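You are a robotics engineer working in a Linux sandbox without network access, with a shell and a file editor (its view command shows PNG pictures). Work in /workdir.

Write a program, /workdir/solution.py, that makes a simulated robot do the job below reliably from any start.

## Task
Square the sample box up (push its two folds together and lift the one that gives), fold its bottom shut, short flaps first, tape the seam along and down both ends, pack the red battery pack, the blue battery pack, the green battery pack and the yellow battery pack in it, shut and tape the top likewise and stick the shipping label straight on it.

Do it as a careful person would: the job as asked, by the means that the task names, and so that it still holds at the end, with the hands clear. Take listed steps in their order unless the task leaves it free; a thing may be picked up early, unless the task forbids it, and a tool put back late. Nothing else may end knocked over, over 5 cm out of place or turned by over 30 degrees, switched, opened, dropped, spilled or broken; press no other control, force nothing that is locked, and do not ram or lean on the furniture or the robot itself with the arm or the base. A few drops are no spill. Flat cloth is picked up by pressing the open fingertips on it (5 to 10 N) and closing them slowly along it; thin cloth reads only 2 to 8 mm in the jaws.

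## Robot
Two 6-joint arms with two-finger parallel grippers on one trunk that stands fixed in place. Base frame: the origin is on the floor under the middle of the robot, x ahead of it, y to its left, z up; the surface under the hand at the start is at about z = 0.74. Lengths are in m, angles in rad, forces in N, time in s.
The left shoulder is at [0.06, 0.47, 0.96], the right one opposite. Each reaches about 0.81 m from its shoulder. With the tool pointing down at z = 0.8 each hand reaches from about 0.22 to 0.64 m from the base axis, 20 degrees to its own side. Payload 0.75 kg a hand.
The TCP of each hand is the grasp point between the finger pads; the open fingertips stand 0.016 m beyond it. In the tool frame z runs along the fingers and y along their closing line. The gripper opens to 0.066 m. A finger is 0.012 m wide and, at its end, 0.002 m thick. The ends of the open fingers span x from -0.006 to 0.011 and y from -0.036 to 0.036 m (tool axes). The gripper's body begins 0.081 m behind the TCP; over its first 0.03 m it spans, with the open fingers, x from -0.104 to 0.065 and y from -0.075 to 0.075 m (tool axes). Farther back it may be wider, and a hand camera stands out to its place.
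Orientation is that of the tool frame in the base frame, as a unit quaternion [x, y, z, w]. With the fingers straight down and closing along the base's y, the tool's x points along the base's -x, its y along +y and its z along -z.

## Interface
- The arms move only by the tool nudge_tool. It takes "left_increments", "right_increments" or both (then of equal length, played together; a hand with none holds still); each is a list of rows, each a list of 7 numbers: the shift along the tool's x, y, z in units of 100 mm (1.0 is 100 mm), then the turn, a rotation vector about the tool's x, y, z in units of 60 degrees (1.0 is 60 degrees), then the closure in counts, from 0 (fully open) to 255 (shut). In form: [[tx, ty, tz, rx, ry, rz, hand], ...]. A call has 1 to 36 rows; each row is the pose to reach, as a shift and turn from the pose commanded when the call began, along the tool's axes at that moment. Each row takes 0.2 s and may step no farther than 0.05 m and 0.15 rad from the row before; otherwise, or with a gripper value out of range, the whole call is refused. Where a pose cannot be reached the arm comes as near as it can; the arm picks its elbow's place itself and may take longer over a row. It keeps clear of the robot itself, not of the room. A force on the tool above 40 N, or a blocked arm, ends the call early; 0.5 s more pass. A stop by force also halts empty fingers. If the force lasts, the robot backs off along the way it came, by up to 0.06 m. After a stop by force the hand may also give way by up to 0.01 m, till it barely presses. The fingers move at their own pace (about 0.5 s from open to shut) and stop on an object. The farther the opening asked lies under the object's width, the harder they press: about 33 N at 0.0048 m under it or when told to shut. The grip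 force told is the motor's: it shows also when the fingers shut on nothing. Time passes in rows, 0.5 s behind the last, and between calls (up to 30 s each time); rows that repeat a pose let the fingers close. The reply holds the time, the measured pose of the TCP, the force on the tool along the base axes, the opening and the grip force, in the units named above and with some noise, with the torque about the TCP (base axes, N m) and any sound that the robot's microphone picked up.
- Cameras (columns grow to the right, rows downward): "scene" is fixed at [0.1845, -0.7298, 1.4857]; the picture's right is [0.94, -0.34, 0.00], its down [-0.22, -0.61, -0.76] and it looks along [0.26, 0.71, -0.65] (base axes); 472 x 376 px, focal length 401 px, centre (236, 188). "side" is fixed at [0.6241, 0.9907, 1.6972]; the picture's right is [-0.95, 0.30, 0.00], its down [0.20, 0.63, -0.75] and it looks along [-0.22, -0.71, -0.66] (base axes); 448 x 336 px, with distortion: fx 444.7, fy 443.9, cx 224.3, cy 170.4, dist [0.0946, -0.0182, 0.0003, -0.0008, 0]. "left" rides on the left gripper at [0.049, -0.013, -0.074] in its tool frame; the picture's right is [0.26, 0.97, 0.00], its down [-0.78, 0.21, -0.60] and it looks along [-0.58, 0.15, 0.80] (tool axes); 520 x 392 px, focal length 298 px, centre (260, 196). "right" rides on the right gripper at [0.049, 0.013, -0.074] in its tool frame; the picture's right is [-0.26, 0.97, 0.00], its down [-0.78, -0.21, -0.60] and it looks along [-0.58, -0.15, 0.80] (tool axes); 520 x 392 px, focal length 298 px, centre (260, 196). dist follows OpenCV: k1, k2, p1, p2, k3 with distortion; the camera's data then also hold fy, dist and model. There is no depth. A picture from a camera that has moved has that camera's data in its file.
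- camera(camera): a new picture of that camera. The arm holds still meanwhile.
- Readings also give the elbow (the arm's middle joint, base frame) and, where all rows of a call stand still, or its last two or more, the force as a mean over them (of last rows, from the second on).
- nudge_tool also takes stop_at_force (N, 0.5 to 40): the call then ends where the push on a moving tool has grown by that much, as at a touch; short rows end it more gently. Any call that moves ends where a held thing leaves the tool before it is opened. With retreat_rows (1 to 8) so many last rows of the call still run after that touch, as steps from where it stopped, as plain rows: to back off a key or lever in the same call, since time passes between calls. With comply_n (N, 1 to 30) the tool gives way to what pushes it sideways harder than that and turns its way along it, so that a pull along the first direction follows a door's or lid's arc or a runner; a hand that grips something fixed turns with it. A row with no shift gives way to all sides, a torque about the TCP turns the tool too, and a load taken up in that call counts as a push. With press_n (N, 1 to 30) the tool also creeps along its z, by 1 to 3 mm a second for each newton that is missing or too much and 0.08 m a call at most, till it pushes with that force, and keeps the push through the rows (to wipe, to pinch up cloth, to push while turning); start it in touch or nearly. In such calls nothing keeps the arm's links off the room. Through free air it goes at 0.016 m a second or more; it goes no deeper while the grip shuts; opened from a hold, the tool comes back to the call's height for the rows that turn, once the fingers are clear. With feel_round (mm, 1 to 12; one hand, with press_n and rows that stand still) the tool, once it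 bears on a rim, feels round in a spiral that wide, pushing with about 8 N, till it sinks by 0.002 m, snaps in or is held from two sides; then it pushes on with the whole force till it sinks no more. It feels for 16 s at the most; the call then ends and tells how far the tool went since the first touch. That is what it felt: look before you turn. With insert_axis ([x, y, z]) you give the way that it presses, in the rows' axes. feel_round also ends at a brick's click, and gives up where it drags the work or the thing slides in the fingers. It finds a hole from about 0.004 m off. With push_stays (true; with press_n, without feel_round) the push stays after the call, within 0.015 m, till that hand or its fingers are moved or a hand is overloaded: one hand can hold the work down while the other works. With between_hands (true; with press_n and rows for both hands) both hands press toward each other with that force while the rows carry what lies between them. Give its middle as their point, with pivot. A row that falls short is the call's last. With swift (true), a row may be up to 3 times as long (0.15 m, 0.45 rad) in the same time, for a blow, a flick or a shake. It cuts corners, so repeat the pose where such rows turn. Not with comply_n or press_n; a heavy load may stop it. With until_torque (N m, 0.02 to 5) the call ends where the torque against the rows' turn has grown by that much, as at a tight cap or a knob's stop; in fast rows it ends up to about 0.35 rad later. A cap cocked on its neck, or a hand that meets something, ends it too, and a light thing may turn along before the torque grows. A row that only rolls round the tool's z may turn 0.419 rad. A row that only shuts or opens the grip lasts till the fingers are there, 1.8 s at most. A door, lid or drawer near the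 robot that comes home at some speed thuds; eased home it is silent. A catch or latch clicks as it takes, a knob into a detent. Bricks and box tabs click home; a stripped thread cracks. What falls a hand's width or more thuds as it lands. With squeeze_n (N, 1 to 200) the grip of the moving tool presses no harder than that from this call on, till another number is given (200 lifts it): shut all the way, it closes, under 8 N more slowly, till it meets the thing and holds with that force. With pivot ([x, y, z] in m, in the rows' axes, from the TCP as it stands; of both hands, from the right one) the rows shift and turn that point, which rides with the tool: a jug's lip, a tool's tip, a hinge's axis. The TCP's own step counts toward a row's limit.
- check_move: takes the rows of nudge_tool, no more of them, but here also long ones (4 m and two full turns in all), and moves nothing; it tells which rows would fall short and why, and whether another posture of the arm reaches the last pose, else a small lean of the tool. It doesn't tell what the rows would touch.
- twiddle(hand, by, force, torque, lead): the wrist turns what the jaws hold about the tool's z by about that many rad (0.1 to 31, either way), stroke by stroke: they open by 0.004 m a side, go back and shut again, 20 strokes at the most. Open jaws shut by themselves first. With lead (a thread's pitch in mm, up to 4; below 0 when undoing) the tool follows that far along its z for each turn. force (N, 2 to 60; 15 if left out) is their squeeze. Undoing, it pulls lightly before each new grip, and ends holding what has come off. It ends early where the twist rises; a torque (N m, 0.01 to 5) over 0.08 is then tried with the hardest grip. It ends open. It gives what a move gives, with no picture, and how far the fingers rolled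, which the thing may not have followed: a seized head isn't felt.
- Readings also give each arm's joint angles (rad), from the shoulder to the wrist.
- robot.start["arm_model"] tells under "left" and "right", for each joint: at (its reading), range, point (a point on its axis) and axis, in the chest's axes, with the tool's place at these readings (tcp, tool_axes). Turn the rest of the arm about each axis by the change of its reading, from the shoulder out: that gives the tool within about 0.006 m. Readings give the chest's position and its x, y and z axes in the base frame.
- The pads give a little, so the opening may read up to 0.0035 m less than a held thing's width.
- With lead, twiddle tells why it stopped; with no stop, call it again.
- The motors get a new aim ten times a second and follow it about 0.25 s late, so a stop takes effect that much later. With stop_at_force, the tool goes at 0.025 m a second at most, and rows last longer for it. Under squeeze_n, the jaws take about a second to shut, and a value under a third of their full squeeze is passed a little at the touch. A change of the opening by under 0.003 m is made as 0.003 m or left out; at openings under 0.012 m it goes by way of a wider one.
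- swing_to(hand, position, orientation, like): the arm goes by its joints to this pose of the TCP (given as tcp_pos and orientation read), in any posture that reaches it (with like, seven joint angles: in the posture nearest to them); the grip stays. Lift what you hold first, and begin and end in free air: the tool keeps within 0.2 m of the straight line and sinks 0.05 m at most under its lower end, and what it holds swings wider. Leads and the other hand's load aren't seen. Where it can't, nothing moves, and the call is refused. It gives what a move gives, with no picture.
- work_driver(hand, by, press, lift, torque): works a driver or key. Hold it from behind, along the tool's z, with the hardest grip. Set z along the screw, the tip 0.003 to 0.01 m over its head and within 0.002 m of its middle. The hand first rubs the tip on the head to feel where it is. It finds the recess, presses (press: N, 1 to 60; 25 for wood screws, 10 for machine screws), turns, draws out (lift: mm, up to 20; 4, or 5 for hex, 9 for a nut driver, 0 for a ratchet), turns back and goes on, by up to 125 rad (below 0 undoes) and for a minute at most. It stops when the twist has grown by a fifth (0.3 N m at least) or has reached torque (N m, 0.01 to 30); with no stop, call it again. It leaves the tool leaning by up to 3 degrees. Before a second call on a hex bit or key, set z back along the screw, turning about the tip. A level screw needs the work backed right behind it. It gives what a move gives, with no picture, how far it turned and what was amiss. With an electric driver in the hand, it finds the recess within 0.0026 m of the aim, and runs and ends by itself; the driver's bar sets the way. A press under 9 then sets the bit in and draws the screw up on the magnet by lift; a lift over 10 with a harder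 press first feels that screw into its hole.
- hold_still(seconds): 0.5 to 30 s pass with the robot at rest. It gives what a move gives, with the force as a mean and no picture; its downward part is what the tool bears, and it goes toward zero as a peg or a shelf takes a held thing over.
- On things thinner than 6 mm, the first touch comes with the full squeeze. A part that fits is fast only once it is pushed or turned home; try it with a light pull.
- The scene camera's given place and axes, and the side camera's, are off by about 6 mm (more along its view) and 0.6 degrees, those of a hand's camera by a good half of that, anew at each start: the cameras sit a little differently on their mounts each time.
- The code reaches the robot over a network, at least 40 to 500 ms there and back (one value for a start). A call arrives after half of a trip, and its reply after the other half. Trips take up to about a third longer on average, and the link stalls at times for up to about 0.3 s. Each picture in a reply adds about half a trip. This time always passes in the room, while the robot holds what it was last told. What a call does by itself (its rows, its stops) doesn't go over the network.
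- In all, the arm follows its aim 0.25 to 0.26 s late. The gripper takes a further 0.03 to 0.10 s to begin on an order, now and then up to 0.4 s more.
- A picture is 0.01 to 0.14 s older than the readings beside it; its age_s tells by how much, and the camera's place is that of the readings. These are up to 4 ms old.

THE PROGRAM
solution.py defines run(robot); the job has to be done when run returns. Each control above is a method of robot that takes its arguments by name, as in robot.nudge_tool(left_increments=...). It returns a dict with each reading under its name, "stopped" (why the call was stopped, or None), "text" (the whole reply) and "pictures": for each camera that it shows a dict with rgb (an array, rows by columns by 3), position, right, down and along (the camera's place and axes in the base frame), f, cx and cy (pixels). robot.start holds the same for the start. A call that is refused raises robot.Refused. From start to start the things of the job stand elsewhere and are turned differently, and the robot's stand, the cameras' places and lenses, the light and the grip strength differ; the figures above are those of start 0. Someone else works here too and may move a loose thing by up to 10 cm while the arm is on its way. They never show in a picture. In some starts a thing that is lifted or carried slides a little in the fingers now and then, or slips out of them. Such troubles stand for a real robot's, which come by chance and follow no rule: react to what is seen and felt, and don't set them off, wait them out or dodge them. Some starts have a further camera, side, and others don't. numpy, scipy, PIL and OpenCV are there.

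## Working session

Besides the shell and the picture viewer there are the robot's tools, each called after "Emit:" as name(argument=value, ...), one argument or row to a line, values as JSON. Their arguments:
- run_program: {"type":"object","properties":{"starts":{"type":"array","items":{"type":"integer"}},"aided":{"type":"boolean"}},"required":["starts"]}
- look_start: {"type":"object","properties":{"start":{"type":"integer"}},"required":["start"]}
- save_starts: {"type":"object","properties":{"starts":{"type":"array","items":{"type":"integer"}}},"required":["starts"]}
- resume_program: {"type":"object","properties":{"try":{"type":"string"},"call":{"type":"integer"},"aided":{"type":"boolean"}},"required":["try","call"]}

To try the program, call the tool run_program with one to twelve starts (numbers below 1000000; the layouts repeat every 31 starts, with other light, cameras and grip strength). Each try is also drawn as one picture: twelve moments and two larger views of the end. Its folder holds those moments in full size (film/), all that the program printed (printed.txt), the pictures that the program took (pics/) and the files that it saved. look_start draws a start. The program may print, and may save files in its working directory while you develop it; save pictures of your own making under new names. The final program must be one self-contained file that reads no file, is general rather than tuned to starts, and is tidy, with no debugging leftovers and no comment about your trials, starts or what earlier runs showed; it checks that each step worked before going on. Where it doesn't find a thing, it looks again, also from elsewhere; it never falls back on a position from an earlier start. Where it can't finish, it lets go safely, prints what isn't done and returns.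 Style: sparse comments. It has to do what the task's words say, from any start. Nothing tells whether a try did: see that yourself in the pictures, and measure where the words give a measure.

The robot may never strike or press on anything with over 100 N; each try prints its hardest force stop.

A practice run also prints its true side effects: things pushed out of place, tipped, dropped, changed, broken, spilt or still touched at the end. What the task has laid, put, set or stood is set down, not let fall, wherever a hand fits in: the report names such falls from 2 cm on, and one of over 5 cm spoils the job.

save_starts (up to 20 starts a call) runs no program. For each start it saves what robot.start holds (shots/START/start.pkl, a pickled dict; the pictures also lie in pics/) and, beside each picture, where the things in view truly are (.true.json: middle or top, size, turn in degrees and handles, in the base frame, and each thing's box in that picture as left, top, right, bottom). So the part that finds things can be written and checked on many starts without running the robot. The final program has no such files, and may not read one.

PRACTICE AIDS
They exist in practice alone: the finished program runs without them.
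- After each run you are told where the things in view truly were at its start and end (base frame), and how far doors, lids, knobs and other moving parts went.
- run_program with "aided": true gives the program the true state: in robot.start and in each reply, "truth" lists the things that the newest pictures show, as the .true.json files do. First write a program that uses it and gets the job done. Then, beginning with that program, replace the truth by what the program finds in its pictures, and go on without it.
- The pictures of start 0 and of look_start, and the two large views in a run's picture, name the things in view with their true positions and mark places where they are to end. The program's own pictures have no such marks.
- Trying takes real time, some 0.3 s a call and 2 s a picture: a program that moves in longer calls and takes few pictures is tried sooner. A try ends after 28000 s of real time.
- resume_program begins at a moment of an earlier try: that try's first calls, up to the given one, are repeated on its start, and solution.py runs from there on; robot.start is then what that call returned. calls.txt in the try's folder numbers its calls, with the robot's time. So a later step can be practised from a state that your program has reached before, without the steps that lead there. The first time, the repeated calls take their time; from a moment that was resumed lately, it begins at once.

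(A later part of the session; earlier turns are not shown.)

```bash
cd /workdir; cat p/e_job.py | sed -n 1,420p
```

```text
# ---------------------------------------------------------------- the job

PACKS = 'red', 'blue', 'green', 'yellow'
FLAT_STATION = np.array([0.375, -0.125, rad(-90)])
FOLD_STATION = np.array([0.365, -0.045, rad(90)])
TAPE_STATION = np.array([0.362, -0.04, 0])
PACK_STATION = np.array([0.365, -0.015, rad(2)])
WORK_AREA = flat(0.36, -0.14, 0), (0.15, 0.235, 1)
HALF_LENGTH, HALF_WIDTH = Carton.LONG + Carton.BOARD, Carton.WIDE + Carton.BOARD
SURVEY = {'left': [[-0.43, 0.46, 1.76, 1.05, 1.83, 0.33], [0.18, -0.12, 2.21, 1.17, 0.63, 0.8],
                   [-0.18, 0.9, 0.92, 1.21, 1.79, 1.51], [0.31, 0.81, 0.83, 1.1, 1.19, 1.62],
                   [1.19, 0.75, 0.73, -0.37, 1.66, 2.35], [1.32, 0.36, 1.27, -0.22, 1.68, 1.35],
                   [0.98, -0.1, 2.42, -1.92, 0.52, -0.39], [1.35, -0.42, 2.39, -1.03, 0.76, -1.27],
                   [1.3, 0.96, 0.66, -1.1, 1.85, -1.86], [0.21, 0.39, 1.34, 0.43, 1.64, -1.08],
                   [0.82, 0.19, 1.59, -0.26, 1.78, -0.61]],
          'right': [[0.54, -0.13, 2.4, 1.71, 0.45, -0.16], [0.04, 0.83, 0.81, 1.1, 1.87, 0.85],
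                    [0.13, -0.11, 2.15, 0.74, 0.37, 2.58], [1.29, 0.08, 2.03, -0.75, 0.35, 2.57],
                    [0.34, 0.98, 0.52, 0.77, 1.58, 2.57], [1.33, 0.7, 0.57, -0.18, 1.93, 1.05],
                    [1.07, -0.03, 2.41, -1.97, 0.47, -0.27], [1.17, 0.98, 0.53, -0.93, 1.8, -1.09],
                    [0.99, 0.46, 1.28, -0.41, 1.92, -1.16], [0.27, 0.87, 0.76, 0.77, 1.8, -0.22],
                    [-0.09, 0.01, 1.77, 0.11, 1.45, 0.69]]}


def swept(points, stations):
    """Where points of a thing come to as it slides through the stations."""
    return np.vstack([apply(flat(*x), points) for a, b in zip(stations, stations[1:]) for x in np.linspace(a, b, 7)[1:]])


class Bench:
    """Where the things on the table are, as last seen."""

    def __init__(self, rig):
        self.rig, self.model, self.at = rig, {}, {}

    def note(self, name, model, x):
        self.model[name], self.at[name] = model, np.array(x, float)
        self.rig.blocks[name] = model.bulk(self.at[name])

    def place(self, name):
        return self.model[name].place(self.at[name])

    def scan(self):
        rig, shots = self.rig, []
        for h in HANDS:
            rig.park(h)
        for h in HANDS:
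            for q in np.array(SURVEY[h]):
                if rig.room(h, q)[0] > 0:
                    rig.go(h, q)
                    view, q = rig.shoot(h)
                    shots.append((h, q, view))
            rig.park(h)
        return shots

    def survey(self):
        rig, shots = self.rig, self.scan()
        calibrate(rig.arm, shots)
        views = [view for *_, view in shots]
        things = {'box': (FlatCarton(), np.r_[FLAT_STATION, FlatCarton.REST]), 'gun': (Gun(), [0.45, -0.55, 0, 0]),
                  'label': (Label(), [0.6, 0.1, 0, 0]), **{name: (Pack(name), [0.45, 0.1, 0, 0]) for name in PACKS}}
        fits = {name: model.fit(views, np.array(x, float), 0.45) for name, (model, x) in things.items()}
        heights = [snap(views, things[name][0], x, np.r_[0.01, 0.01, 0.1, 0.02, [0.002] * (len(x) - 4)],
                        (10, 7, 5, 3, 2, 2))[0][[0, 1, 3]] for name, (x, _) in fits.items()]
        self.level(np.array(heights), views)
        for name, (x, _) in fits.items():
            self.note(name, things[name][0], things[name][0].refine(views, x * (np.arange(len(x)) != 3))[0])
        grid, wood, seen = top_view(views, 'brown', TABLE, 0.005)
        bare = (wood > 0.6) & seen
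        for name in ('box',) + PACKS:
            bare |= outside(rig.blocks[name][0], grid) < 0.012
        self.bare = cv2.distanceTransform(cv2.morphologyEx(bare.astype(np.uint8), cv2.MORPH_CLOSE, np.ones((3, 3))),
                                          cv2.DIST_L2, 5) * 0.005
        rig.floor = 0.79

    def level(self, heights, views):
        """Corrects the calibration so that the things lie on a level table at its height."""
        A = np.c_[np.ones(len(heights)), heights[:, 0] - 0.45, heights[:, 1]]
        z, sx, sy = least_squares(lambda p: np.r_[(A @ p - heights[:, 2]) / 0.001, p / [0.02, 0.015, 0.015]],
                                  np.zeros(3), loss='soft_l1').x
        M = inv(up(about(np.array([0.45, 0, TABLE]), turn([sy, -sx, 0], 1)), z))
        for arm in self.rig.arm.values():
            arm.mount = M @ arm.mount
        for view in views:
            view.place = M @ view.place

    def find(self, name, *guesses, hands=HANDS):
        """Looks at a thing, from new places if need be; guesses are (model, parameters). Tells which one holds."""
        guesses = [(model, x * (np.arange(len(x)) != 3)) for model, x in guesses or [(self.model[name], self.at[name])]]
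        self.rig.blocks[name] = [block for model, x in guesses for block in model.bulk(x)]
        aim, enough, stray = guesses[0], guesses[0][0].enough, guesses[0][0].stray
        for attempt in range(4):
            views = [view for *_, view in self.scan()] if attempt == 2 else self.watch(*aim, hands, attempt % 3)
            fits = [(*model.fit(views, x, 0.01), k) for k, (model, x) in enumerate(guesses)]
            x, score, k = max(fits, key=lambda fit: fit[1])
            if score < enough + 0.2:
                fits = [(*guesses[i][0].fit(views, guesses[i][1], stray if attempt < 2 else 0.6), i)
                        for i in {0, 1 % len(guesses), k, len(guesses) - 1}]
                x, score, k = max([(x, score + 0.07 * (score > enough), k)] + fits, key=lambda fit: fit[1])
            if score > enough:
                self.note(name, guesses[k][0], x)
                return k
            if score > 0.6 * enough:
                aim = guesses[k][0], x
        raise Trouble('the %s is not to be seen' % name)

    def watch(self, model, x, hands, attempt):
        """A view for each of the hands from its side, by the other hand if it cannot get there."""
        target, far, views = model.place(x)[:3, 3], (0.24 if isinstance(model, Slab) else 0.37) + 0.04 * attempt, []
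        for h, k in zip(hands, (1, -1)):
            way = lean([0.55 + k * (0.5 - attempt), -SIDE[h], 0], 35) if len(hands) > 1 or attempt else None
            if hands == [h, h]:
                way = lean([k, (0.6 * attempt - 0.3) * SIDE[h], 0], 16)
                if isinstance(model, Gun):
                    way = lean(k * turn(Z, x[2] + 0.6 * attempt) @ Y, 30)
            try:
                views.append(self.rig.look(h, target, way, far))
            except Trouble:
                self.rig.park(h)
                views.append(self.rig.look(OTHER[h], target, way, far))
        return views

    def unmoved(self, name, h):
        """A last look from just over the thing."""
        view = self.rig.shoot(h)[0]
        model, before = self.model[name], self.at[name]
        x, share = snap([view], model, before, model.spread * 0.3, (12, 8, 5, 3, 3))
        return share * model.likeness([view], x) > 0.6 * model.enough + 0.04 and np.hypot(*(x - before)[:2]) < model.play

    def room(self, points, skip=(), blocks=()):
        """How far points on the table are from the things."""
        blocks = list(blocks) + [block for name in self.model if name not in skip for block in self.rig.blocks[name]]
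        return np.min([np.min([outside(block, points + Z * z) for z in (0.01, 0.075)], 0) for block in blocks], 0)

    def bareness(self, points):
        """How far points on the table are from its edges and from the things that are no part of the job."""
        return sample(self.bare, ((points - ground_map(TABLE, 0.005)[0, 0]) / 0.005)[..., 1::-1])


class Job:
    def __init__(self, robot):
        self.rig = Rig(robot)
        self.bench = Bench(self.rig)
        self.holding, self.packed, self.expected = {}, [], []
        self.berth, self.gun_home, self.gun_handled = None, None, False

    def attempt(self, action, *args):
        for count in range(4):
            try:
                if count and 'box' in self.bench.at:
                    self.find_box()
                    if self.berth is not None:
                        self.slide_box(self.berth)
                return action(*args)
            except (Trouble, ValueError, ArithmeticError, IndexError, cv2.error) as trouble:
                print('trouble:', trouble)
                self.recover()
        raise Trouble('four attempts have failed')

    def recover(self):
        """Sets down what is held and takes the hands away."""
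        for h in HANDS:
            self.rig.arm[h].point = TIP
            with suppress(Trouble):
                self.lift(h)
        for h in HANDS:
            with suppress(Trouble):
                if h in self.holding:
                    self.holding.pop(h)()
                self.rig.park(h)

    def lift(self, h):
        rig = self.rig
        for rise in (0.1, 0.05, 0.02):
            q = rig.arm[h].moved(rig.goal[h], rise * unit(Z - 0.5 * rig.aim(h)[:3, 2] * [1, 1, 0]))
            if rig.arm[h].margin(q) > 0:
                return rig.sweep(h, q, step=0.015)

    # ------------------------------------------------------------ packs

    def nearer(self, point):
        return min(HANDS, key=lambda h: np.linalg.norm(point - self.rig.arm[h].base))

    def find_pack(self, name):
        """It may also lie higher or lower than was thought. Should it stand on edge, it is laid down."""
        bench = self.bench
        for _ in range(4):
            heights = [bench.model[name].height] + [Pack.THICK * k for k in (1, 2, 3)]
            models = [Pack(name, z) for k, z in enumerate(heights) if k == 0 or abs(z - heights[0]) > 0.01]
            k = bench.find(name, *[(model, bench.at[name]) for model in models + [PackOnEdge(name)]],
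                           hands=[self.nearer(bench.place(name)[:3, 3])] * 2)
            if k < len(models):
                return
            self.lay_down(name, Pack(name), flat(*self.at(name)), Pack.THICK / 2, 0.023, (55, 38), 110)
        raise Trouble('the %s pack does not lie down' % name)

    def lay_down(self, name, model, T, half, height, rolls, opening):
        """Grips a thing over T at the height and tips it over its edge, half to the left, if need be after turning it."""
        def motion(yaw, roll):
            return up(T, 0.002) @ flat(0, 0, rad(yaw), 0) @ about(half * Y, turn(X, -rad(roll))) @ inv(T)

        holds = [(T @ tip(Z * height, lean(X, slant), k * Y), abs(slant) / 30)
                 for slant, k in product((0, 20, -20, 40, -40), (1, -1))]
        turns = list(product((0, 45, -45, 90, -90, 135, -135), rolls))
        k = self.move(name, holds, [[motion(yaw * t, 0) for t in (0, 0.5, 1)] + [motion(yaw, roll * t / 3) for t in (1, 2, 3)]
                                    for yaw, roll in turns], opening)
        if k is None:
            raise Trouble('the %s is out of reach' % name)
        self.bench.note(name, model, np.r_[plan(motion(turns[k][0], 90) @ self.bench.place(name)), 0])

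    def grips(self, name, pitches):
        """Tool poses relative to the pack, and their costs."""
        P = self.bench.place(name)
        for pitch, k, along in product(pitches, (1, -1), (0, -0.015, 0.015)):
            tips = apply(P, [[along + x, y, -0.01] for x in (-0.008, 0.008) for y in (-0.038, 0.038)])
            crowding = max(0, 0.006 - self.bench.room(tips, [name]).min())
            yield tip([along, 0, -0.005], lean(X, pitch), k * Y), abs(pitch) / 40 + 25 * abs(along) + 150 * crowding

    def upright_reach(self, points, h):
        return np.linalg.norm((points - self.rig.arm[h].base)[..., :2], axis=-1) < 0.57

    def table_spots(self, name, h, aside=True):
        """Costs, poses and heights for a pack in easy reach and, if it is to lie aside, out of the way of the work."""
        bench, here = self.bench, self.at(name)
        spots = np.array(list(product(np.arange(0.23, 0.62, 0.01), np.arange(-0.4, 0.45, 0.01), np.arange(6) * np.pi / 6)))
        middles = spots * [1, 1, 0] + Z * TABLE
        good = self.upright_reach(middles, h) & (np.linalg.norm(spots[:, :2] - here[:2], axis=1) > 0.02)
        good &= self.label_room(middles) > 0.07
        good &= (outside(self.open_box(), middles) > 0.09) | (not aside)
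        spots, middles = spots[good], middles[good]
        spots[:, 2] = here[2] + wrap(spots[:, 2] - here[2], np.pi)
        body, fingers = (local @ turn(Z, spots[:, 2]).transpose(0, 2, 1) + middles[:, None]
                         for local in (dots(bench.model[name].half), dots((0.008, 0.04), 1)))
        room = np.min([bench.room(body, [name], [WORK_AREA] * aside).min(1), bench.bareness(body).min(1) - 0.003,
                       bench.room(fingers, [name]).min(1), bench.bareness(fingers).min(1)], 0)
        cost = np.linalg.norm((spots - here) * [1, 1, 0.03], axis=1) + 6 * np.maximum(0, 0.015 - room)
        return [(cost[k], spots[k], Pack.THICK) for k in np.argsort(cost) if room[k] > 0.003]

    def free_spots(self, name, h):
        """A few places out of the way, on the table or on a pack that is to be packed later."""
        found = self.table_spots(name, h)[:24:6]
        for base in PACKS[PACKS.index(name) + 1:]:
            x, height = self.at(base), self.bench.model[base].height + Pack.THICK
            x = np.r_[x[:2], self.at(name)[2] + wrap(x[2] - self.at(name)[2], np.pi)]
            if not self.in_the_way(base) and self.upright_reach(x * [1, 1, 0], h) and not self.covered(base):
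                found.append((0.1 + 10 * height + 3 * max(0, 0.2 - x[1]), x, height))
        return found

    def covered(self, name):
        return any(self.bench.model[other].height > self.bench.model[name].height
                   and np.linalg.norm(self.at(other)[:2] - self.at(name)[:2]) < 0.03 for other in PACKS)

    def at(self, name):
        return self.bench.at[name][:3]

    def label_room(self, points):
        return self.bench.room(points, ('box', 'gun') + PACKS)

    def in_the_way(self, name):
        P = self.bench.place(name)
        return (outside(WORK_AREA, apply(P, dots(self.bench.model[name].half))).min() < 0
                or outside(self.open_box(), P[:3, 3]) < 0.08)

    def easiest(self, options, skip=()):
        """Of options (hand, path, cost, ...): the one that is easiest to do, and its first posture."""
        found = []
        for h in HANDS:
            own = [option for option in options if option[0] == h]
            try:
                k, q, cost = self.rig.choose(h, [option[1] for option in own], [option[2] for option in own],
                                             (*skip, OTHER[h]))
                found.append((cost, own[k], q))
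            except Trouble:
                pass
        return min(found, key=lambda e: e[0])[1:] if found else (None, None)

    def approach(self, name, option, q):
        """Brings the hand to the second pose of its path and checks that the thing is still there."""
        rig, (h, path, *_) = self.rig, option
        rig.park(OTHER[h])
        rig.go(h, q, OPEN)
        rig.settle(h, near=0.004)
        rig.follow({h: path[1]}, step=0.012)
        if np.linalg.norm(rig.miss(h)) > 0.025:
            raise Trouble('the %s hand is held up' % h)
        rig.settle(h)
        if self.bench.unmoved(name, h):
            return True
        rig.follow({h: path[0]})
        return False

    def carry(self, name, option, q):
        """Takes a pack along a path: over, near, grip, ..., near, down. Tells whether it was there to be taken."""
        rig, (h, path, _, model, x) = self.rig, option
        if not self.approach(name, option, q):
            return False
        rig.follow({h: path[2]}, step=0.01)
        rig.settle(h, tries=1, near=0.002)
        rig.jaws(h, SHUT)
        held = inv(path[2]) @ self.bench.place(name)

        def gripped():
            return 0.044 < rig.width[h] < 0.056

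        def set_down(*way):
            for T in way[:-1]:
                if not gripped():
                    raise Trouble('the %s pack is not in the fingers' % name)
                rig.follow({h: T})
            rig.settle(h)
            rig.follow({h: up(way[-1], -0.002)}, step=0.004, rest=1)

        def let_go():
            rig.arm[h].carry()
            rig.jaws(h, OPEN)

        rig.arm[h].carry([[k * 0.035, 0, 0.01, 0.032] for k in (-1, 0, 1)], 1.8)
        try:
            set_down(*path[3:])
        except Trouble as trouble:
            print('trouble:', trouble)
            rig.wait(1)
            if gripped():
                set_down(*[up(T, 0.925 - T[2, 3]) for T in (rig.aim(h), path[2])], up(path[2], 0.008), path[2])
            self.bench.note(name, self.bench.model[name], np.r_[plan(rig.now(h) @ held), 0])
            let_go()
            self.lift(h)
            return False
        self.bench.note(name, model, np.r_[x, 0])
        let_go()
        rig.follow({h: path[-2:-4:-1]})
        return True

    def carries(self, name, goals):
        """Options for carrying a pack to the goals, low over the other packs, or over the label if that is near."""
        P, grips = self.bench.place(name), list(self.grips(name, (0, -12, 12, -25, 25, -40, 40)))
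        low = TABLE + 0.03 + max(self.bench.model[other].height for other in PACKS if other not in self.packed)
        for h, cost, x, height in goals:
            D = flat(*x, TABLE + height - Pack.THICK / 2)
            way = np.linspace(P[:3, 3], D[:3, 3], 15) * [1, 1, 0] + Z * TABLE
            level = low if self.label_room(way).min() > 0.07 else TABLE + 0.11
            for L, more in grips:
                A, E = P @ L, D @ L
                high = [up(T, level - S[2, 3]) for T, S in ((A, P), (E, D))]
                yield h, [up(A, 0.08), up(A, 0.035), A, *high, up(E, 0.008), E], 4 * cost + more, Pack(name, height), x

    def set_aside(self, name):
        """Where no hand can do it at once, the pack is carried or dragged to a place from which one can."""
        here, goals = self.at(name), [(h, *spot) for h in HANDS for spot in self.free_spots(name, h)]
        if not goals:
            raise Trouble('there is no room for the %s pack' % name)
        hand, _, goal, _ = min(goals, key=lambda goal: goal[1])
        relays = [spot for spot in self.table_spots(name, hand, not self.in_the_way(name))
                  if np.hypot(*(goal - spot[1])[:2]) < np.hypot(*(goal - here)[:2]) - 0.04]
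        for choices in (goals, [(h, *spot) for h in HANDS for spot in relays[:48:12]]):
            option, q = self.easiest(list(self.carries(name, choices)), [name])
            if option:
                return self.carry(name, option, q)

        def effort(spot):
            way = np.vstack([apply(flat(*x), dots(self.bench.model[name].half)) for x in np.linspace(here, spot[1], 9)])
            return spot[0] + 30 * max(0, 0.003 - self.bench.room(way, [name]).min())

        spots = [spot for h in HANDS for spot in self.table_spots(name, h)[:450:3]] or relays[:600:3]
        if not spots:
            raise Trouble('there is no room for the %s pack' % name)
        return self.drag(name, [min(spots, key=effort)[1]])

    def tidy(self, needed):
        """Sets packs aside, the last to be packed first, so that they can lie on one another if room is short."""
        for _ in range(12):
            names = [name for name in PACKS[::-1] if needed(name) and not self.covered(name)]
            if not names:
                return
            name = next((name for name in names if any(self.free_spots(name, h) for h in HANDS)), None)
            if name is None:
                raise Trouble('there is no room for the packs')
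            self.find_pack(name)
            if needed(name) and self.set_aside(name):
                self.find_pack(name)
        raise Trouble('the packs cannot be set aside')

    def far_off(self, name):
        x = self.at(name) * [1, 1, 0]
        return min(np.linalg.norm((x - arm.base)[:2]) for arm in self.rig.arm.values()) > 0.585

    def pack(self, name):
        """The packs go crosswise in one stack, between the short flaps."""
        bench = self.bench
        if self.in_box(name):
            return
        self.find_box()
        top, a, b = self.rim()
        model = Pack(name, Carton.BOARD + Pack.THICK * (len(self.packed) + 1))
        x = np.r_[top[:2], np.arctan2(b[1], b[0])]
        for _ in range(4):
            self.find_pack(name)
            options = []
            for h, k, (L, cost) in product(HANDS, (1, -1), self.grips(name, [0])):
                A = bench.place(name) @ L
                D = tip(np.r_[top[:2], TABLE + model.height - 0.015], -Z, k * a)
                over = [up(shift(D, b * SIDE[h] * y), z - D[2, 3]) for y, z in ((0.07, 0.935), (0, 0.875))]
                out = up(shift(A, (self.rig.arm[h].base - A[:3, 3]) * [0.08, 0.08, 0]), 0.925 - A[2, 3])
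                options.append((h, [up(A, 0.08), up(A, 0.035), A, up(A, 0.05), out, *over, up(D, 0.008), D], cost, model, x))
            option, q = self.easiest(options, [name])
            if not option:
                self.set_aside(name)
            elif self.carry(name, option, q):
                self.rig.follow({option[0]: option[1][5]})
            if self.in_box(name):
                return
        raise Trouble('the %s pack cannot be packed' % name)

    def in_box(self, name):
        """Looks into the box if the pack was last known to be near it."""
        middle = flat(*self.at('box'), TABLE + 0.05)
        if np.linalg.norm((self.at(name) - self.at('box'))[:2]) < 0.16:
            view = self.rig.look('left', middle[:3, 3], -Z, 0.3)
            points = apply(middle, dots((0.1, 0.065), 0.004))
```

```bash
cd /workdir; sed -n 420,800p p/e_job.py
```

```text
            points = apply(middle, dots((0.1, 0.065), 0.004))
            if sample(shade(view.rgb, name) * view.free, view.project(points)).mean() > 0.04:
                self.packed.append(name)
                self.rig.blocks[name] = []
        return name in self.packed

    def drag(self, name, stations, spot=None, turns=(-28, 28)):
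        """Slides a thing by pressing the open fingertips on its middle or on the spot; as far as it can."""
        rig, here = self.rig, self.at(name)
        spot = Z * self.bench.model[name].height if spot is None else apply(inv(flat(*here)), spot)
        for share, twists in product((1, 0.5, 0.25), ([0], turns)):
            places, options = here + (np.array([here, *stations]) - here) * share, []
            for h, twist, tilt, k in product(HANDS, twists, (0, -18, 18, -35, 35, -43, 43, -50, 50), (1, -1)):
                way = [flat(*x) @ pose(spot, turn(Z, rad(twist))) @ tip([0, 0, 0], lean(Y, tilt), k * X) for x in places]
                options.append((h, [up(way[0], 0.08), up(way[0], 0.035), *way, up(way[-1], 0.07)], abs(tilt) / 25))
            option, q = self.easiest(options, [name])
            if option:
                break
        else:
            raise Trouble('the %s is out of reach' % name)
        if not self.approach(name, option, q):
            return False
        h, path, _ = option
        rig.follow({h: [path[2], (path[2], -7 * Z)]}, step=0.006)
        for A, B in zip(path[2:], path[3:-1]):
            force = 3 * unit(B[:3, 3] - A[:3, 3] + 1e-9) - 7 * Z
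            rig.follow({h: [(A, force), (B, force)]}, step=0.01, swing=0.05)
        rig.follow({h: path[-2:]}, step=0.012)
        self.bench.note(name, self.bench.model[name], np.r_[places[-1], self.bench.at[name][3:]])
        return True

    def slide(self, name, holds, stations, opening):
        """Slides a thing over the table; tells how far it could, or None."""
        here = self.at(name)
        places = np.vstack([here] + [np.linspace(a, b, 5)[1:] for a, b in zip([here, *stations], stations)])
        motions = [up(flat(*x), 0.002) @ inv(flat(*here)) for x in places]
        counts = [(len(places) - 1) // n for n in (1, 2, 4)]
        k = self.move(name, holds, [motions[:count + 1] for count in counts], opening)
        return None if k is None else places[counts[k]]

    def move(self, name, holds, ways, opening):
        """Moves a thing the first way that can be done, by the easiest hold (a tool pose and a cost); tells which."""
        rig, back = self.rig, pose(-0.07 * Z)
        for k, motions in enumerate(ways):
            option, q = self.easiest([(h, [T @ back, T, *[M @ T for M in motions], motions[-1] @ T @ back], cost)
                                      for h, (T, cost) in product(HANDS, holds)], [name])
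            if option:
                break
        else:
            return None
        h, (_, T, *way, away), _ = option
        rig.park(OTHER[h])
        rig.go(h, q, opening)
        rig.follow({h: T @ pose(-0.04 * Z)})
        rig.settle(h)
        rig.follow({h: T}, step=0.01)
        rig.jaws(h, SHUT)
        rig.follow({h: way}, step=0.008, swing=0.06)
        rig.settle(h, tries=1)
        rig.jaws(h, opening)
        rig.follow({h: away})
        return k

    # ------------------------------------------------------------ the box

    def find_box(self):
        """Tells apart what the last action was expected to bring about and the state before it."""
        self.bench.find('box', *self.expected, (self.bench.model['box'], self.bench.at['box']))
        self.expected = []

    def flaps(self):
        return np.degrees(self.bench.at['box'][5:])

    def expect(self, long=None, short=None):
        x = self.bench.at['box'].copy()
        for k, angle in ((5, long), (7, short)):
            if angle is not None:
                x[k:k + 2] = rad(angle)
        self.expected = [(self.bench.model['box'], x)]

    def rim(self):
        """The middle of the upright box at the height of the long flaps' hinges, its length and its width axis."""
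        B = self.bench.place('box')
        return B[:3, 3] + Z * Carton.RIM, B[:3, 0], B[:3, 1]

    def bring_box(self):
        def room_to_bend(x):
            return self.label_room(apply(flat(*x), dots((0.24, 0.121)) - 0.05 * X)).min()

        goal = FLAT_STATION + Y * np.clip(self.at('gun')[1] + 0.46, -0.06, 0)
        goal[0] -= np.clip(0.02 - room_to_bend(goal), 0, 0.015)
        for attempt in range(6):
            self.find_box()
            here = self.at('box')
            spare = min(here[0] - 0.19 * np.cos(here[2]) - 0.338, room_to_bend(here) - 0.004)
            if (np.abs(here - goal) < [0.014, 0.018, 0.26 + 0.03 * attempt]).all() and spare > -0.003 * attempt:
                return
            beyond = goal + (goal - here) * [0.04, 0.08, 0] + Z * np.clip(goal[2] - here[2], -0.2, 0.2)
            ways = [[here + (beyond - here) * share, beyond]
                    for share in ([0.5, 0.5, 0.5], [0.9, 0.1, 0.9], [0.1, 0.9, 0.1], [0.9, 0.1, 0.1], [0.3, 0.3, 0.9])]
            if np.hypot(*(goal - here)[:2]) < 0.15 * abs(goal[2] - here[2]):  # it turns only while it slides
                ways = [[(here + beyond) / 2 + 0.045 * k * Y, beyond] for k in (1, -1)]

            def room(way):
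                return min(0.02, self.bench.room(swept(dots((0.187, 0.121), 0.03), [here, *way]), ['box']).min())

            self.drag('box', max(ways, key=room))
        raise Trouble('the flat box does not come to its place')

    def choices(self, paths):
        return {h: self.rig.choose(h, paths[h], None, ('box', OTHER[h])) for h in HANDS}

    def both(self, paths, grips):
        """Brings both hands to the starts of their paths, each given as a list of choices; tells which were taken."""
        rig = self.rig
        for checked in (False, True):
            chosen = self.choices(paths)
            if rig.room('left', chosen['left'][1])[0] < min(0.04, rig.room('left', chosen['left'][1], skip=['right'])[0]):
                rig.park('right')
            for h, grip in zip(HANDS, grips):
                rig.go(h, chosen[h][1], grip)
            if checked or self.confirm_box(HANDS):
                return {h: chosen[h][0] for h in HANDS}

    def confirm_box(self, hands):
        """Checks that the box is still there; tells whether the hands could see that without moving."""
        if any(self.bench.unmoved('box', h) for h in hands):
            return True
        before = self.at('box')
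        self.bench.find('box', hands=hands)
        if (np.abs(self.at('box') - before) > [0.005, 0.005, 0.04]).any():
            raise Trouble('the box has been moved')
        return False

    def square(self):
        for attempt in range(5):
            x = self.bench.at['box']
            if -9 < np.degrees(x[4]) < 3.5 + attempt:
                return
            if x[4] > rad(80):
                self.bench.note('box', FlatCarton(), np.r_[x[:3], FlatCarton.REST])
                if np.abs(x[:2] - FLAT_STATION[:2]).max() > 0.07 or attempt > 1:
                    self.bring_box()
            self.bend_box()
        raise Trouble('the box is not square')

    def bend_box(self):
        """The left hand stops one fold; the right pushes the other up, then holds the box bent past square."""
        rig, x = self.rig, self.bench.at['box']
        s, first = turn(Z, x[2]) @ X, 90 - np.degrees(x[4])
        c = np.r_[x[:2], TABLE] - s * Carton.WIDE * np.sin(x[4])

        def stop(d, z):
            return tip(c + s * (d - Carton.LONG) + Z * z, lean(s, 35), -s, TIP - 0.001 * Y)

        def fold(angle):
            return c + s * (Carton.LONG + 0.15 * np.cos(rad(angle))) + Z * (Carton.BOARD + 0.15 * np.sin(rad(angle)))

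        def prod(angle, out=0.0, z=0.0):
            depth = np.interp(angle, [12, 35], [0.0005, 0.013])
            return tip(fold(angle) + s * out + Z * z, lean(-s, 20), -s, TIP - 0.033 * Y - depth * Z)

        def pushed(angle, force):
            return prod(angle), force * unit(c - Carton.LONG * s + Z * Carton.BOARD - fold(angle))

        def roof(angle, lift=0.0):
            p = fold(angle) - s * np.interp(angle, [90, 120], [0.06, 0.056]) + Z * (Carton.BOARD + lift)
            T = tip(p, lean(-s, np.interp(angle, [100, 125], [14, 7])), -s, TIP + 0.033 * Y)
            return about(fold(angle), turn(Z, rad(20))) @ T

        self.both({'left': [[stop(-0.005, 0.08), stop(0, 0)]],
                   'right': [[prod(first, 0.01, 0.07), prod(first), roof(90), roof(140)]]}, (SHUT, OPEN))
        rig.follow({'left': stop(-0.007, 0.008), 'right': prod(first, 0.012, 0.004)}, step=0.01)
        rig.settle(*HANDS)
        rig.follow({'left': [stop(-0.005, 0), (stop(-0.005, 0), -4 * Z)], 'right': [prod(first, 0.006)] * 2}, step=0.004)
        rig.settle('right')
        c = c - s * 0.004
        S = stop(-0.001, 0)
        self.expected = [(Carton('side'), np.r_[(c + s * Carton.WIDE * np.sin(a))[:2], x[2], 0, a, np.zeros(4)])
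                         for a in rad([0, -9, 9, 20, 35, 50, 65])]

        def squeeze(*stations):
            """Gives the distance between the folds."""
            for angle, force in stations:
                rig.follow({'left': (S, max(0, force - 3) * s - 4 * Z), 'right': pushed(angle, force)}, step=0.004)
            return np.linalg.norm(apply(rig.now('left'), TIP) - apply(rig.now('right'), TIP - 0.033 * Y))

        def gives(start, force):
            squeeze((start, 0))
            rig.steer('right', s)
            if squeeze((start, force)) - squeeze((6, force), (12, 0.8 * force), (25, 8)) > 0.0035:
                return True
            squeeze((12, 8), (2, 8), (2, 0))
            return False

        if first < 8 and not any(gives(*way) for way in ((2, 18), (1.4, 22), (2.6, 24))):
            raise Trouble('neither fold of the box gives')
        rig.follow({'left': [(S, -4 * Z)] * 4, 'right': [pushed(angle, 4) for angle in np.linspace(max(first, 40), 82, 4)]},
                   step=0.01)
        rig.follow({'right': [(roof(85), -2 * s), (roof(85), -2 * s - 5 * Z)]}, step=0.005)
        rig.follow({'left': [stop(-0.002, 0.002), stop(-0.05, 0.05), stop(-0.13, 0.2)]})
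        for angle, force in ((95, 5), (110, 3), (125, 1), (137, 0)):
            rig.follow({'right': [(roof(angle - 7), -force * Z - s), (roof(angle), -force * Z)]}, step=0.01)
        rig.wait(np.clip(0.5 * (90 - first), 1, 5))
        rig.follow({'right': [roof(125, 0.002), roof(110, 0.005), roof(100, 0.015), roof(100, 0.08)]}, step=0.008)
        self.find_box()

    def tipping(self, model, goal, hold, way):
        """The motions of the box, the way from it to the left hand, and each hand's choice of holds and paths."""
        B, G = self.bench.place('box'), model.place(goal)
        lengthwise = abs(B[1, 0]) > 0.7
        n = unit((B[:3, 0] if lengthwise else B[:3, 1]) * [1, 1, 0])
        n, half = n * np.sign(n[1]), HALF_LENGTH if lengthwise else HALF_WIDTH
        c = apply(B, hold)
        spin = wrap(goal[2] - np.arctan2(n[1], n[0]), np.pi / 2)
        end = G[:3, 3] + turn(Z, spin) @ turn(n, way * np.pi / 2) @ (c - B[:3, 3])
        level = TABLE + 0.172 if way else c[2] + 0.012
        stations = [(c + 0.012 * Z, 0), *[([0.355, c[1] + (end[1] - c[1]) * t, level], t) for t in np.linspace(0, 1, 7)],
                    (end + 0.012 * Z, 1), (end, 1)]
        motions = [pose(p, turn(Z, spin * t) @ turn(n, way * np.pi / 2 * t)) @ pose(-c) for p, t in stations]
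        d, holds, paths = lean(np.cross(n, Z), 15 + 45 * way), {h: [] for h in HANDS}, {h: [] for h in HANDS}
        for (h, k), slant, flip in product(SIDE.items(), (25, 33, 40), (1, -1)):
            z, y = d * np.sin(rad(slant)) - k * n * np.cos(rad(slant)), flip * np.cross(d, n)
            point = np.array([0.009 if frame(z, y)[:, 0] @ n * k < 0 else -0.003, 0, 0.016])
            T = tip(c + k * n * half, z, y, point)
            holds[h].append((T, point))
            paths[h].append([shift(T, k * n * 0.04 + Z * 0.1), T, *[M @ T for M in motions],
                             motions[-1] @ shift(T, k * n * 0.012)])
        return motions, n, holds, paths

    def tip_box(self, model, station, hold, way, *beyond):
        """Takes the box between both hands, tips it a quarter turn away (1), back (-1) or not at all, and sets it
        down as near the station as fits. Beyond is what it would be if it tipped on by itself."""
        rig, self.berth, plans = self.rig, None, []
        for dy in (0, -0.03, -0.06, -0.09, -0.12, 0.03):
            goal = np.r_[station + Y * dy, np.zeros(6)]
            tipping = self.tipping(model, goal, hold, way)
            with suppress(Trouble):
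                plans.append((40 * abs(dy) + sum(cost for *_, cost in self.choices(tipping[-1]).values()), goal, *tipping))
        if not plans:
            raise Trouble('there is no room to turn the box over')
        _, goal, motions, n, holds, paths = min(plans, key=lambda e: e[0])
        taken, T, force = self.both(paths, (SHUT, OPEN)), {}, 9 if model.other_end else 7
        self.expected = [(model, goal)] + [(other, goal + np.eye(9)[2] * yaw) for other, yaw in beyond]
        for h in HANDS:
            T[h], rig.arm[h].point = holds[h][taken[h]]

        def squeezed(M):
            return {h: (M @ T[h], -force * k * M[:3, :3] @ n) for h, k in SIDE.items()}

        rig.follow({h: shift(T[h], k * n * 0.012) for h, k in SIDE.items()})
        rig.settle(*HANDS, near=0.002)
        rig.follow({h: [T[h], squeezed(np.eye(4))[h]] for h in HANDS}, step=0.005)
        rig.follow({h: [squeezed(M)[h] for M in motions[:-1]] for h in HANDS}, step=0.012, swing=0.07)
        down = motions[-1]
        for h in HANDS:
            rig.steer(h, down[:3, :3] @ n)
        rig.follow(squeezed(down), step=0.004, rest=1)
        rig.follow({h: [shift(down @ T[h], k * down[:3, :3] @ n * y + Z * z) for y, z in ((0, 0), (0.012, 0), (0.04, 0.1))]
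                    for h, k in SIDE.items()}, step=0.012)
        for h in HANDS:
            rig.arm[h].point = TIP
        self.find_box()

    def stand_up(self):
        for _ in range(4):
            if self.bench.model['box'].stance == 'upright':
                return
            if abs(wrap(self.at('box')[2] - np.pi / 2, np.pi)) > 0.36:
                self.tip_box(Carton('side'), FOLD_STATION * [1, 1, np.sign(wrap(self.at('box')[2]))], 0 * Z, 0)
            else:
                self.tip_box(Carton('upright'), FOLD_STATION, 0 * Z, 1)
        raise Trouble('the box does not stand up')

    def turn_over(self):
        """From bottom up on to its end, and on to its bottom."""
        on_end, upright = Carton('end', 90), Carton('upright', 90)
        for _ in range(6):
            model, (_, y, yaw) = self.bench.model['box'], self.at('box')
            if model.stance == 'end':
                way = int(np.sign(np.cos(yaw)))
                self.tip_box(upright, self.station(), -0.015 * Z, way, (on_end, np.pi * (way > 0)))
            elif not model.other_end:
                self.tip_box(on_end, np.array([0.35, y, 0]), -0.015 * Z, 1, (upright, 0))
            else:
                return
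        raise Trouble('the box does not turn over')

    def station(self):
        """The place for packing, shifted if the tape gun would come near the label feeder."""
        spots = PACK_STATION + np.outer(np.arange(-4, 5) * 0.01, Y)
        heads = np.array([apply(flat(*x), dots((0.02, 0.035), 0.01) + X * (HALF_LENGTH + 0.035)) for x in spots])
        room = self.label_room(heads).min(1)
        return spots[np.argmin(np.abs(spots - PACK_STATION)[:, 1] + 3 * np.maximum(0, 0.012 - room))]

    def open_box(self):
        return flat(*self.station()), (0.114, 0.127, 1)

    def slide_box(self, station):
        """Slides and turns the standing box by one long flap."""
        self.berth = station
        for _ in range(4):
            top, a, b = self.rim()
            here, model, x = self.at('box'), self.bench.model['box'], self.bench.at['box']
            goal = np.r_[station[:2], here[2] + wrap(station[2] - here[2] - 0.7, np.pi) + 0.7]
            if (np.abs(here - goal) < [0.008, 0.012, 0.06]).all():
                return
            holds = []
            for (side, angle), k in product(zip((b, -b), rad(self.flaps())), (1, -1)):
                T = tip(top + side * 0.0768 - lean(side, np.degrees(angle)) * 0.05, lean(side, np.degrees(angle) * 0.8), k * side)
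                holds.append((T, 3 * abs(angle)))
            self.expected = [(model, np.r_[station, x[3:] if abs(goal[2] - station[2]) < 1 else x[[3, 4, 6, 5, 8, 7]]]),
                             (model, np.r_[(here + goal) / 2, x[3:]])]
            way = np.linspace(here, goal, 5)[1:]
            if abs(goal[2] - here[2]) > 0.3:
                way[:3, 0] -= np.clip(0.165 - self.label_room(way * [1, 1, 0] + Z * TABLE).min(), 0, 0.03)
            if self.slide('box', holds, way, 110 if self.flaps()[:2].max() < 25 else 160) is None:
                break
            self.find_box()
        raise Trouble('the box does not come to its place')

    def fold_short_flaps(self):
        for attempt in range(4):
            if self.flaps()[2:].min() > 87 - attempt:
                return
            self.bend_short_flaps()
        raise Trouble('a short flap stands up again')

    def bend_short_flaps(self):
        """Both are held bent far in, so that they stay down."""
        rig = self.rig
        top, a, b = self.rim()
        top, first = top - Z * (Carton.RIM - Carton.LOW_RIM), np.clip(self.flaps()[2:].min() - 5, 0, 80)
        ends = {self.nearer(top + a): a, OTHER[self.nearer(top + a)]: -a}

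        def press(h, angle, way=None):
            e, radius, (flip, more) = ends[h], np.interp(angle, [60, 130], [0.055, 0.042]), way or taken[h]
            n = e * np.cos(rad(angle)) + Z * np.sin(rad(angle))
            z = lean(-e, np.interp(angle, [95, 145], [20, 4]))
            if e[0] > 0.7:
                z = a * np.tan(rad(np.interp(angle, [0, 90, 130], [8, 0, -3]))) - Z
                z = z - SIDE[h] * b * np.tan(rad(more + np.interp(angle, [0, 60, 130], [32, 24, 14])))
            p = top + e * 0.1118 + (Z * np.cos(rad(angle)) - e * np.sin(rad(angle))) * radius + n * 0.003
            return tip(p, z, flip * a), -n * 0.16 / radius

        def outside_flap(h, z, way=None):
            T, force = press(h, first, way)
            return shift(T, Z * z - 0.015 * unit(force))

        ways = list(product((1, -1), (0, 4)))
        paths = {h: [[outside_flap(h, 0.03 + first / 1500, way), outside_flap(h, 0, way)]
                     + [press(h, angle, way)[0] for angle in np.linspace(first, 152, 6)] for way in ways] for h in HANDS}
        taken = {h: ways[k] for h, k in self.both(paths, (SHUT, SHUT)).items()}
        self.expect(short=90)
        rig.follow({h: outside_flap(h, 0) for h in HANDS})
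        rig.settle(*HANDS, near=0.002)
        rig.follow({h: [press(h, angle) for angle in np.linspace(first, 90, 7)] for h in HANDS}, step=0.008)
        for h in HANDS:
            rig.steer(h, Z)
        rig.follow({h: [press(h, angle) for angle in np.linspace(100, 152, 6)] for h in HANDS}, step=0.008)
        rig.wait(5 if first < 45 else 2)
        rig.follow({h: [press(h, 125)[0], press(h, 100)[0], shift(press(h, 90)[0], Z * 0.1 + k * Y * 0.04)]
                    for h, k in SIDE.items()}, step=0.01)
        self.find_box()

    def on_long_flap(self, h, angle, outer, slant):
        """The tool pose with the fingertips on the outer or inner face of a long flap, and the way to push."""
        top, a, b = self.rim()
        e = SIDE[h] * b
        n = (e * np.cos(rad(angle)) + Z * np.sin(rad(angle))) * (1 if outer else -1)
        p = top + e * 0.0768 + (Z * np.cos(rad(angle)) - e * np.sin(rad(angle))) * 0.055 + n * (0.002 if outer else 0.004)
        return tip(p, lean(-e, slant), b), -n

    def fold_long_flaps(self):
        rig, first = self.rig, self.flaps()[:2].min()

        def press(h, angle, force=None):
            T, way = self.on_long_flap(h, angle, True, np.interp(angle, [-45, 0, 60], [55, 35, 30]))
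            return T, way * (5 * np.clip((angle - first) / 60 + 0.1, 0, 1) if force is None else force)

        def off(h, y, z):
```

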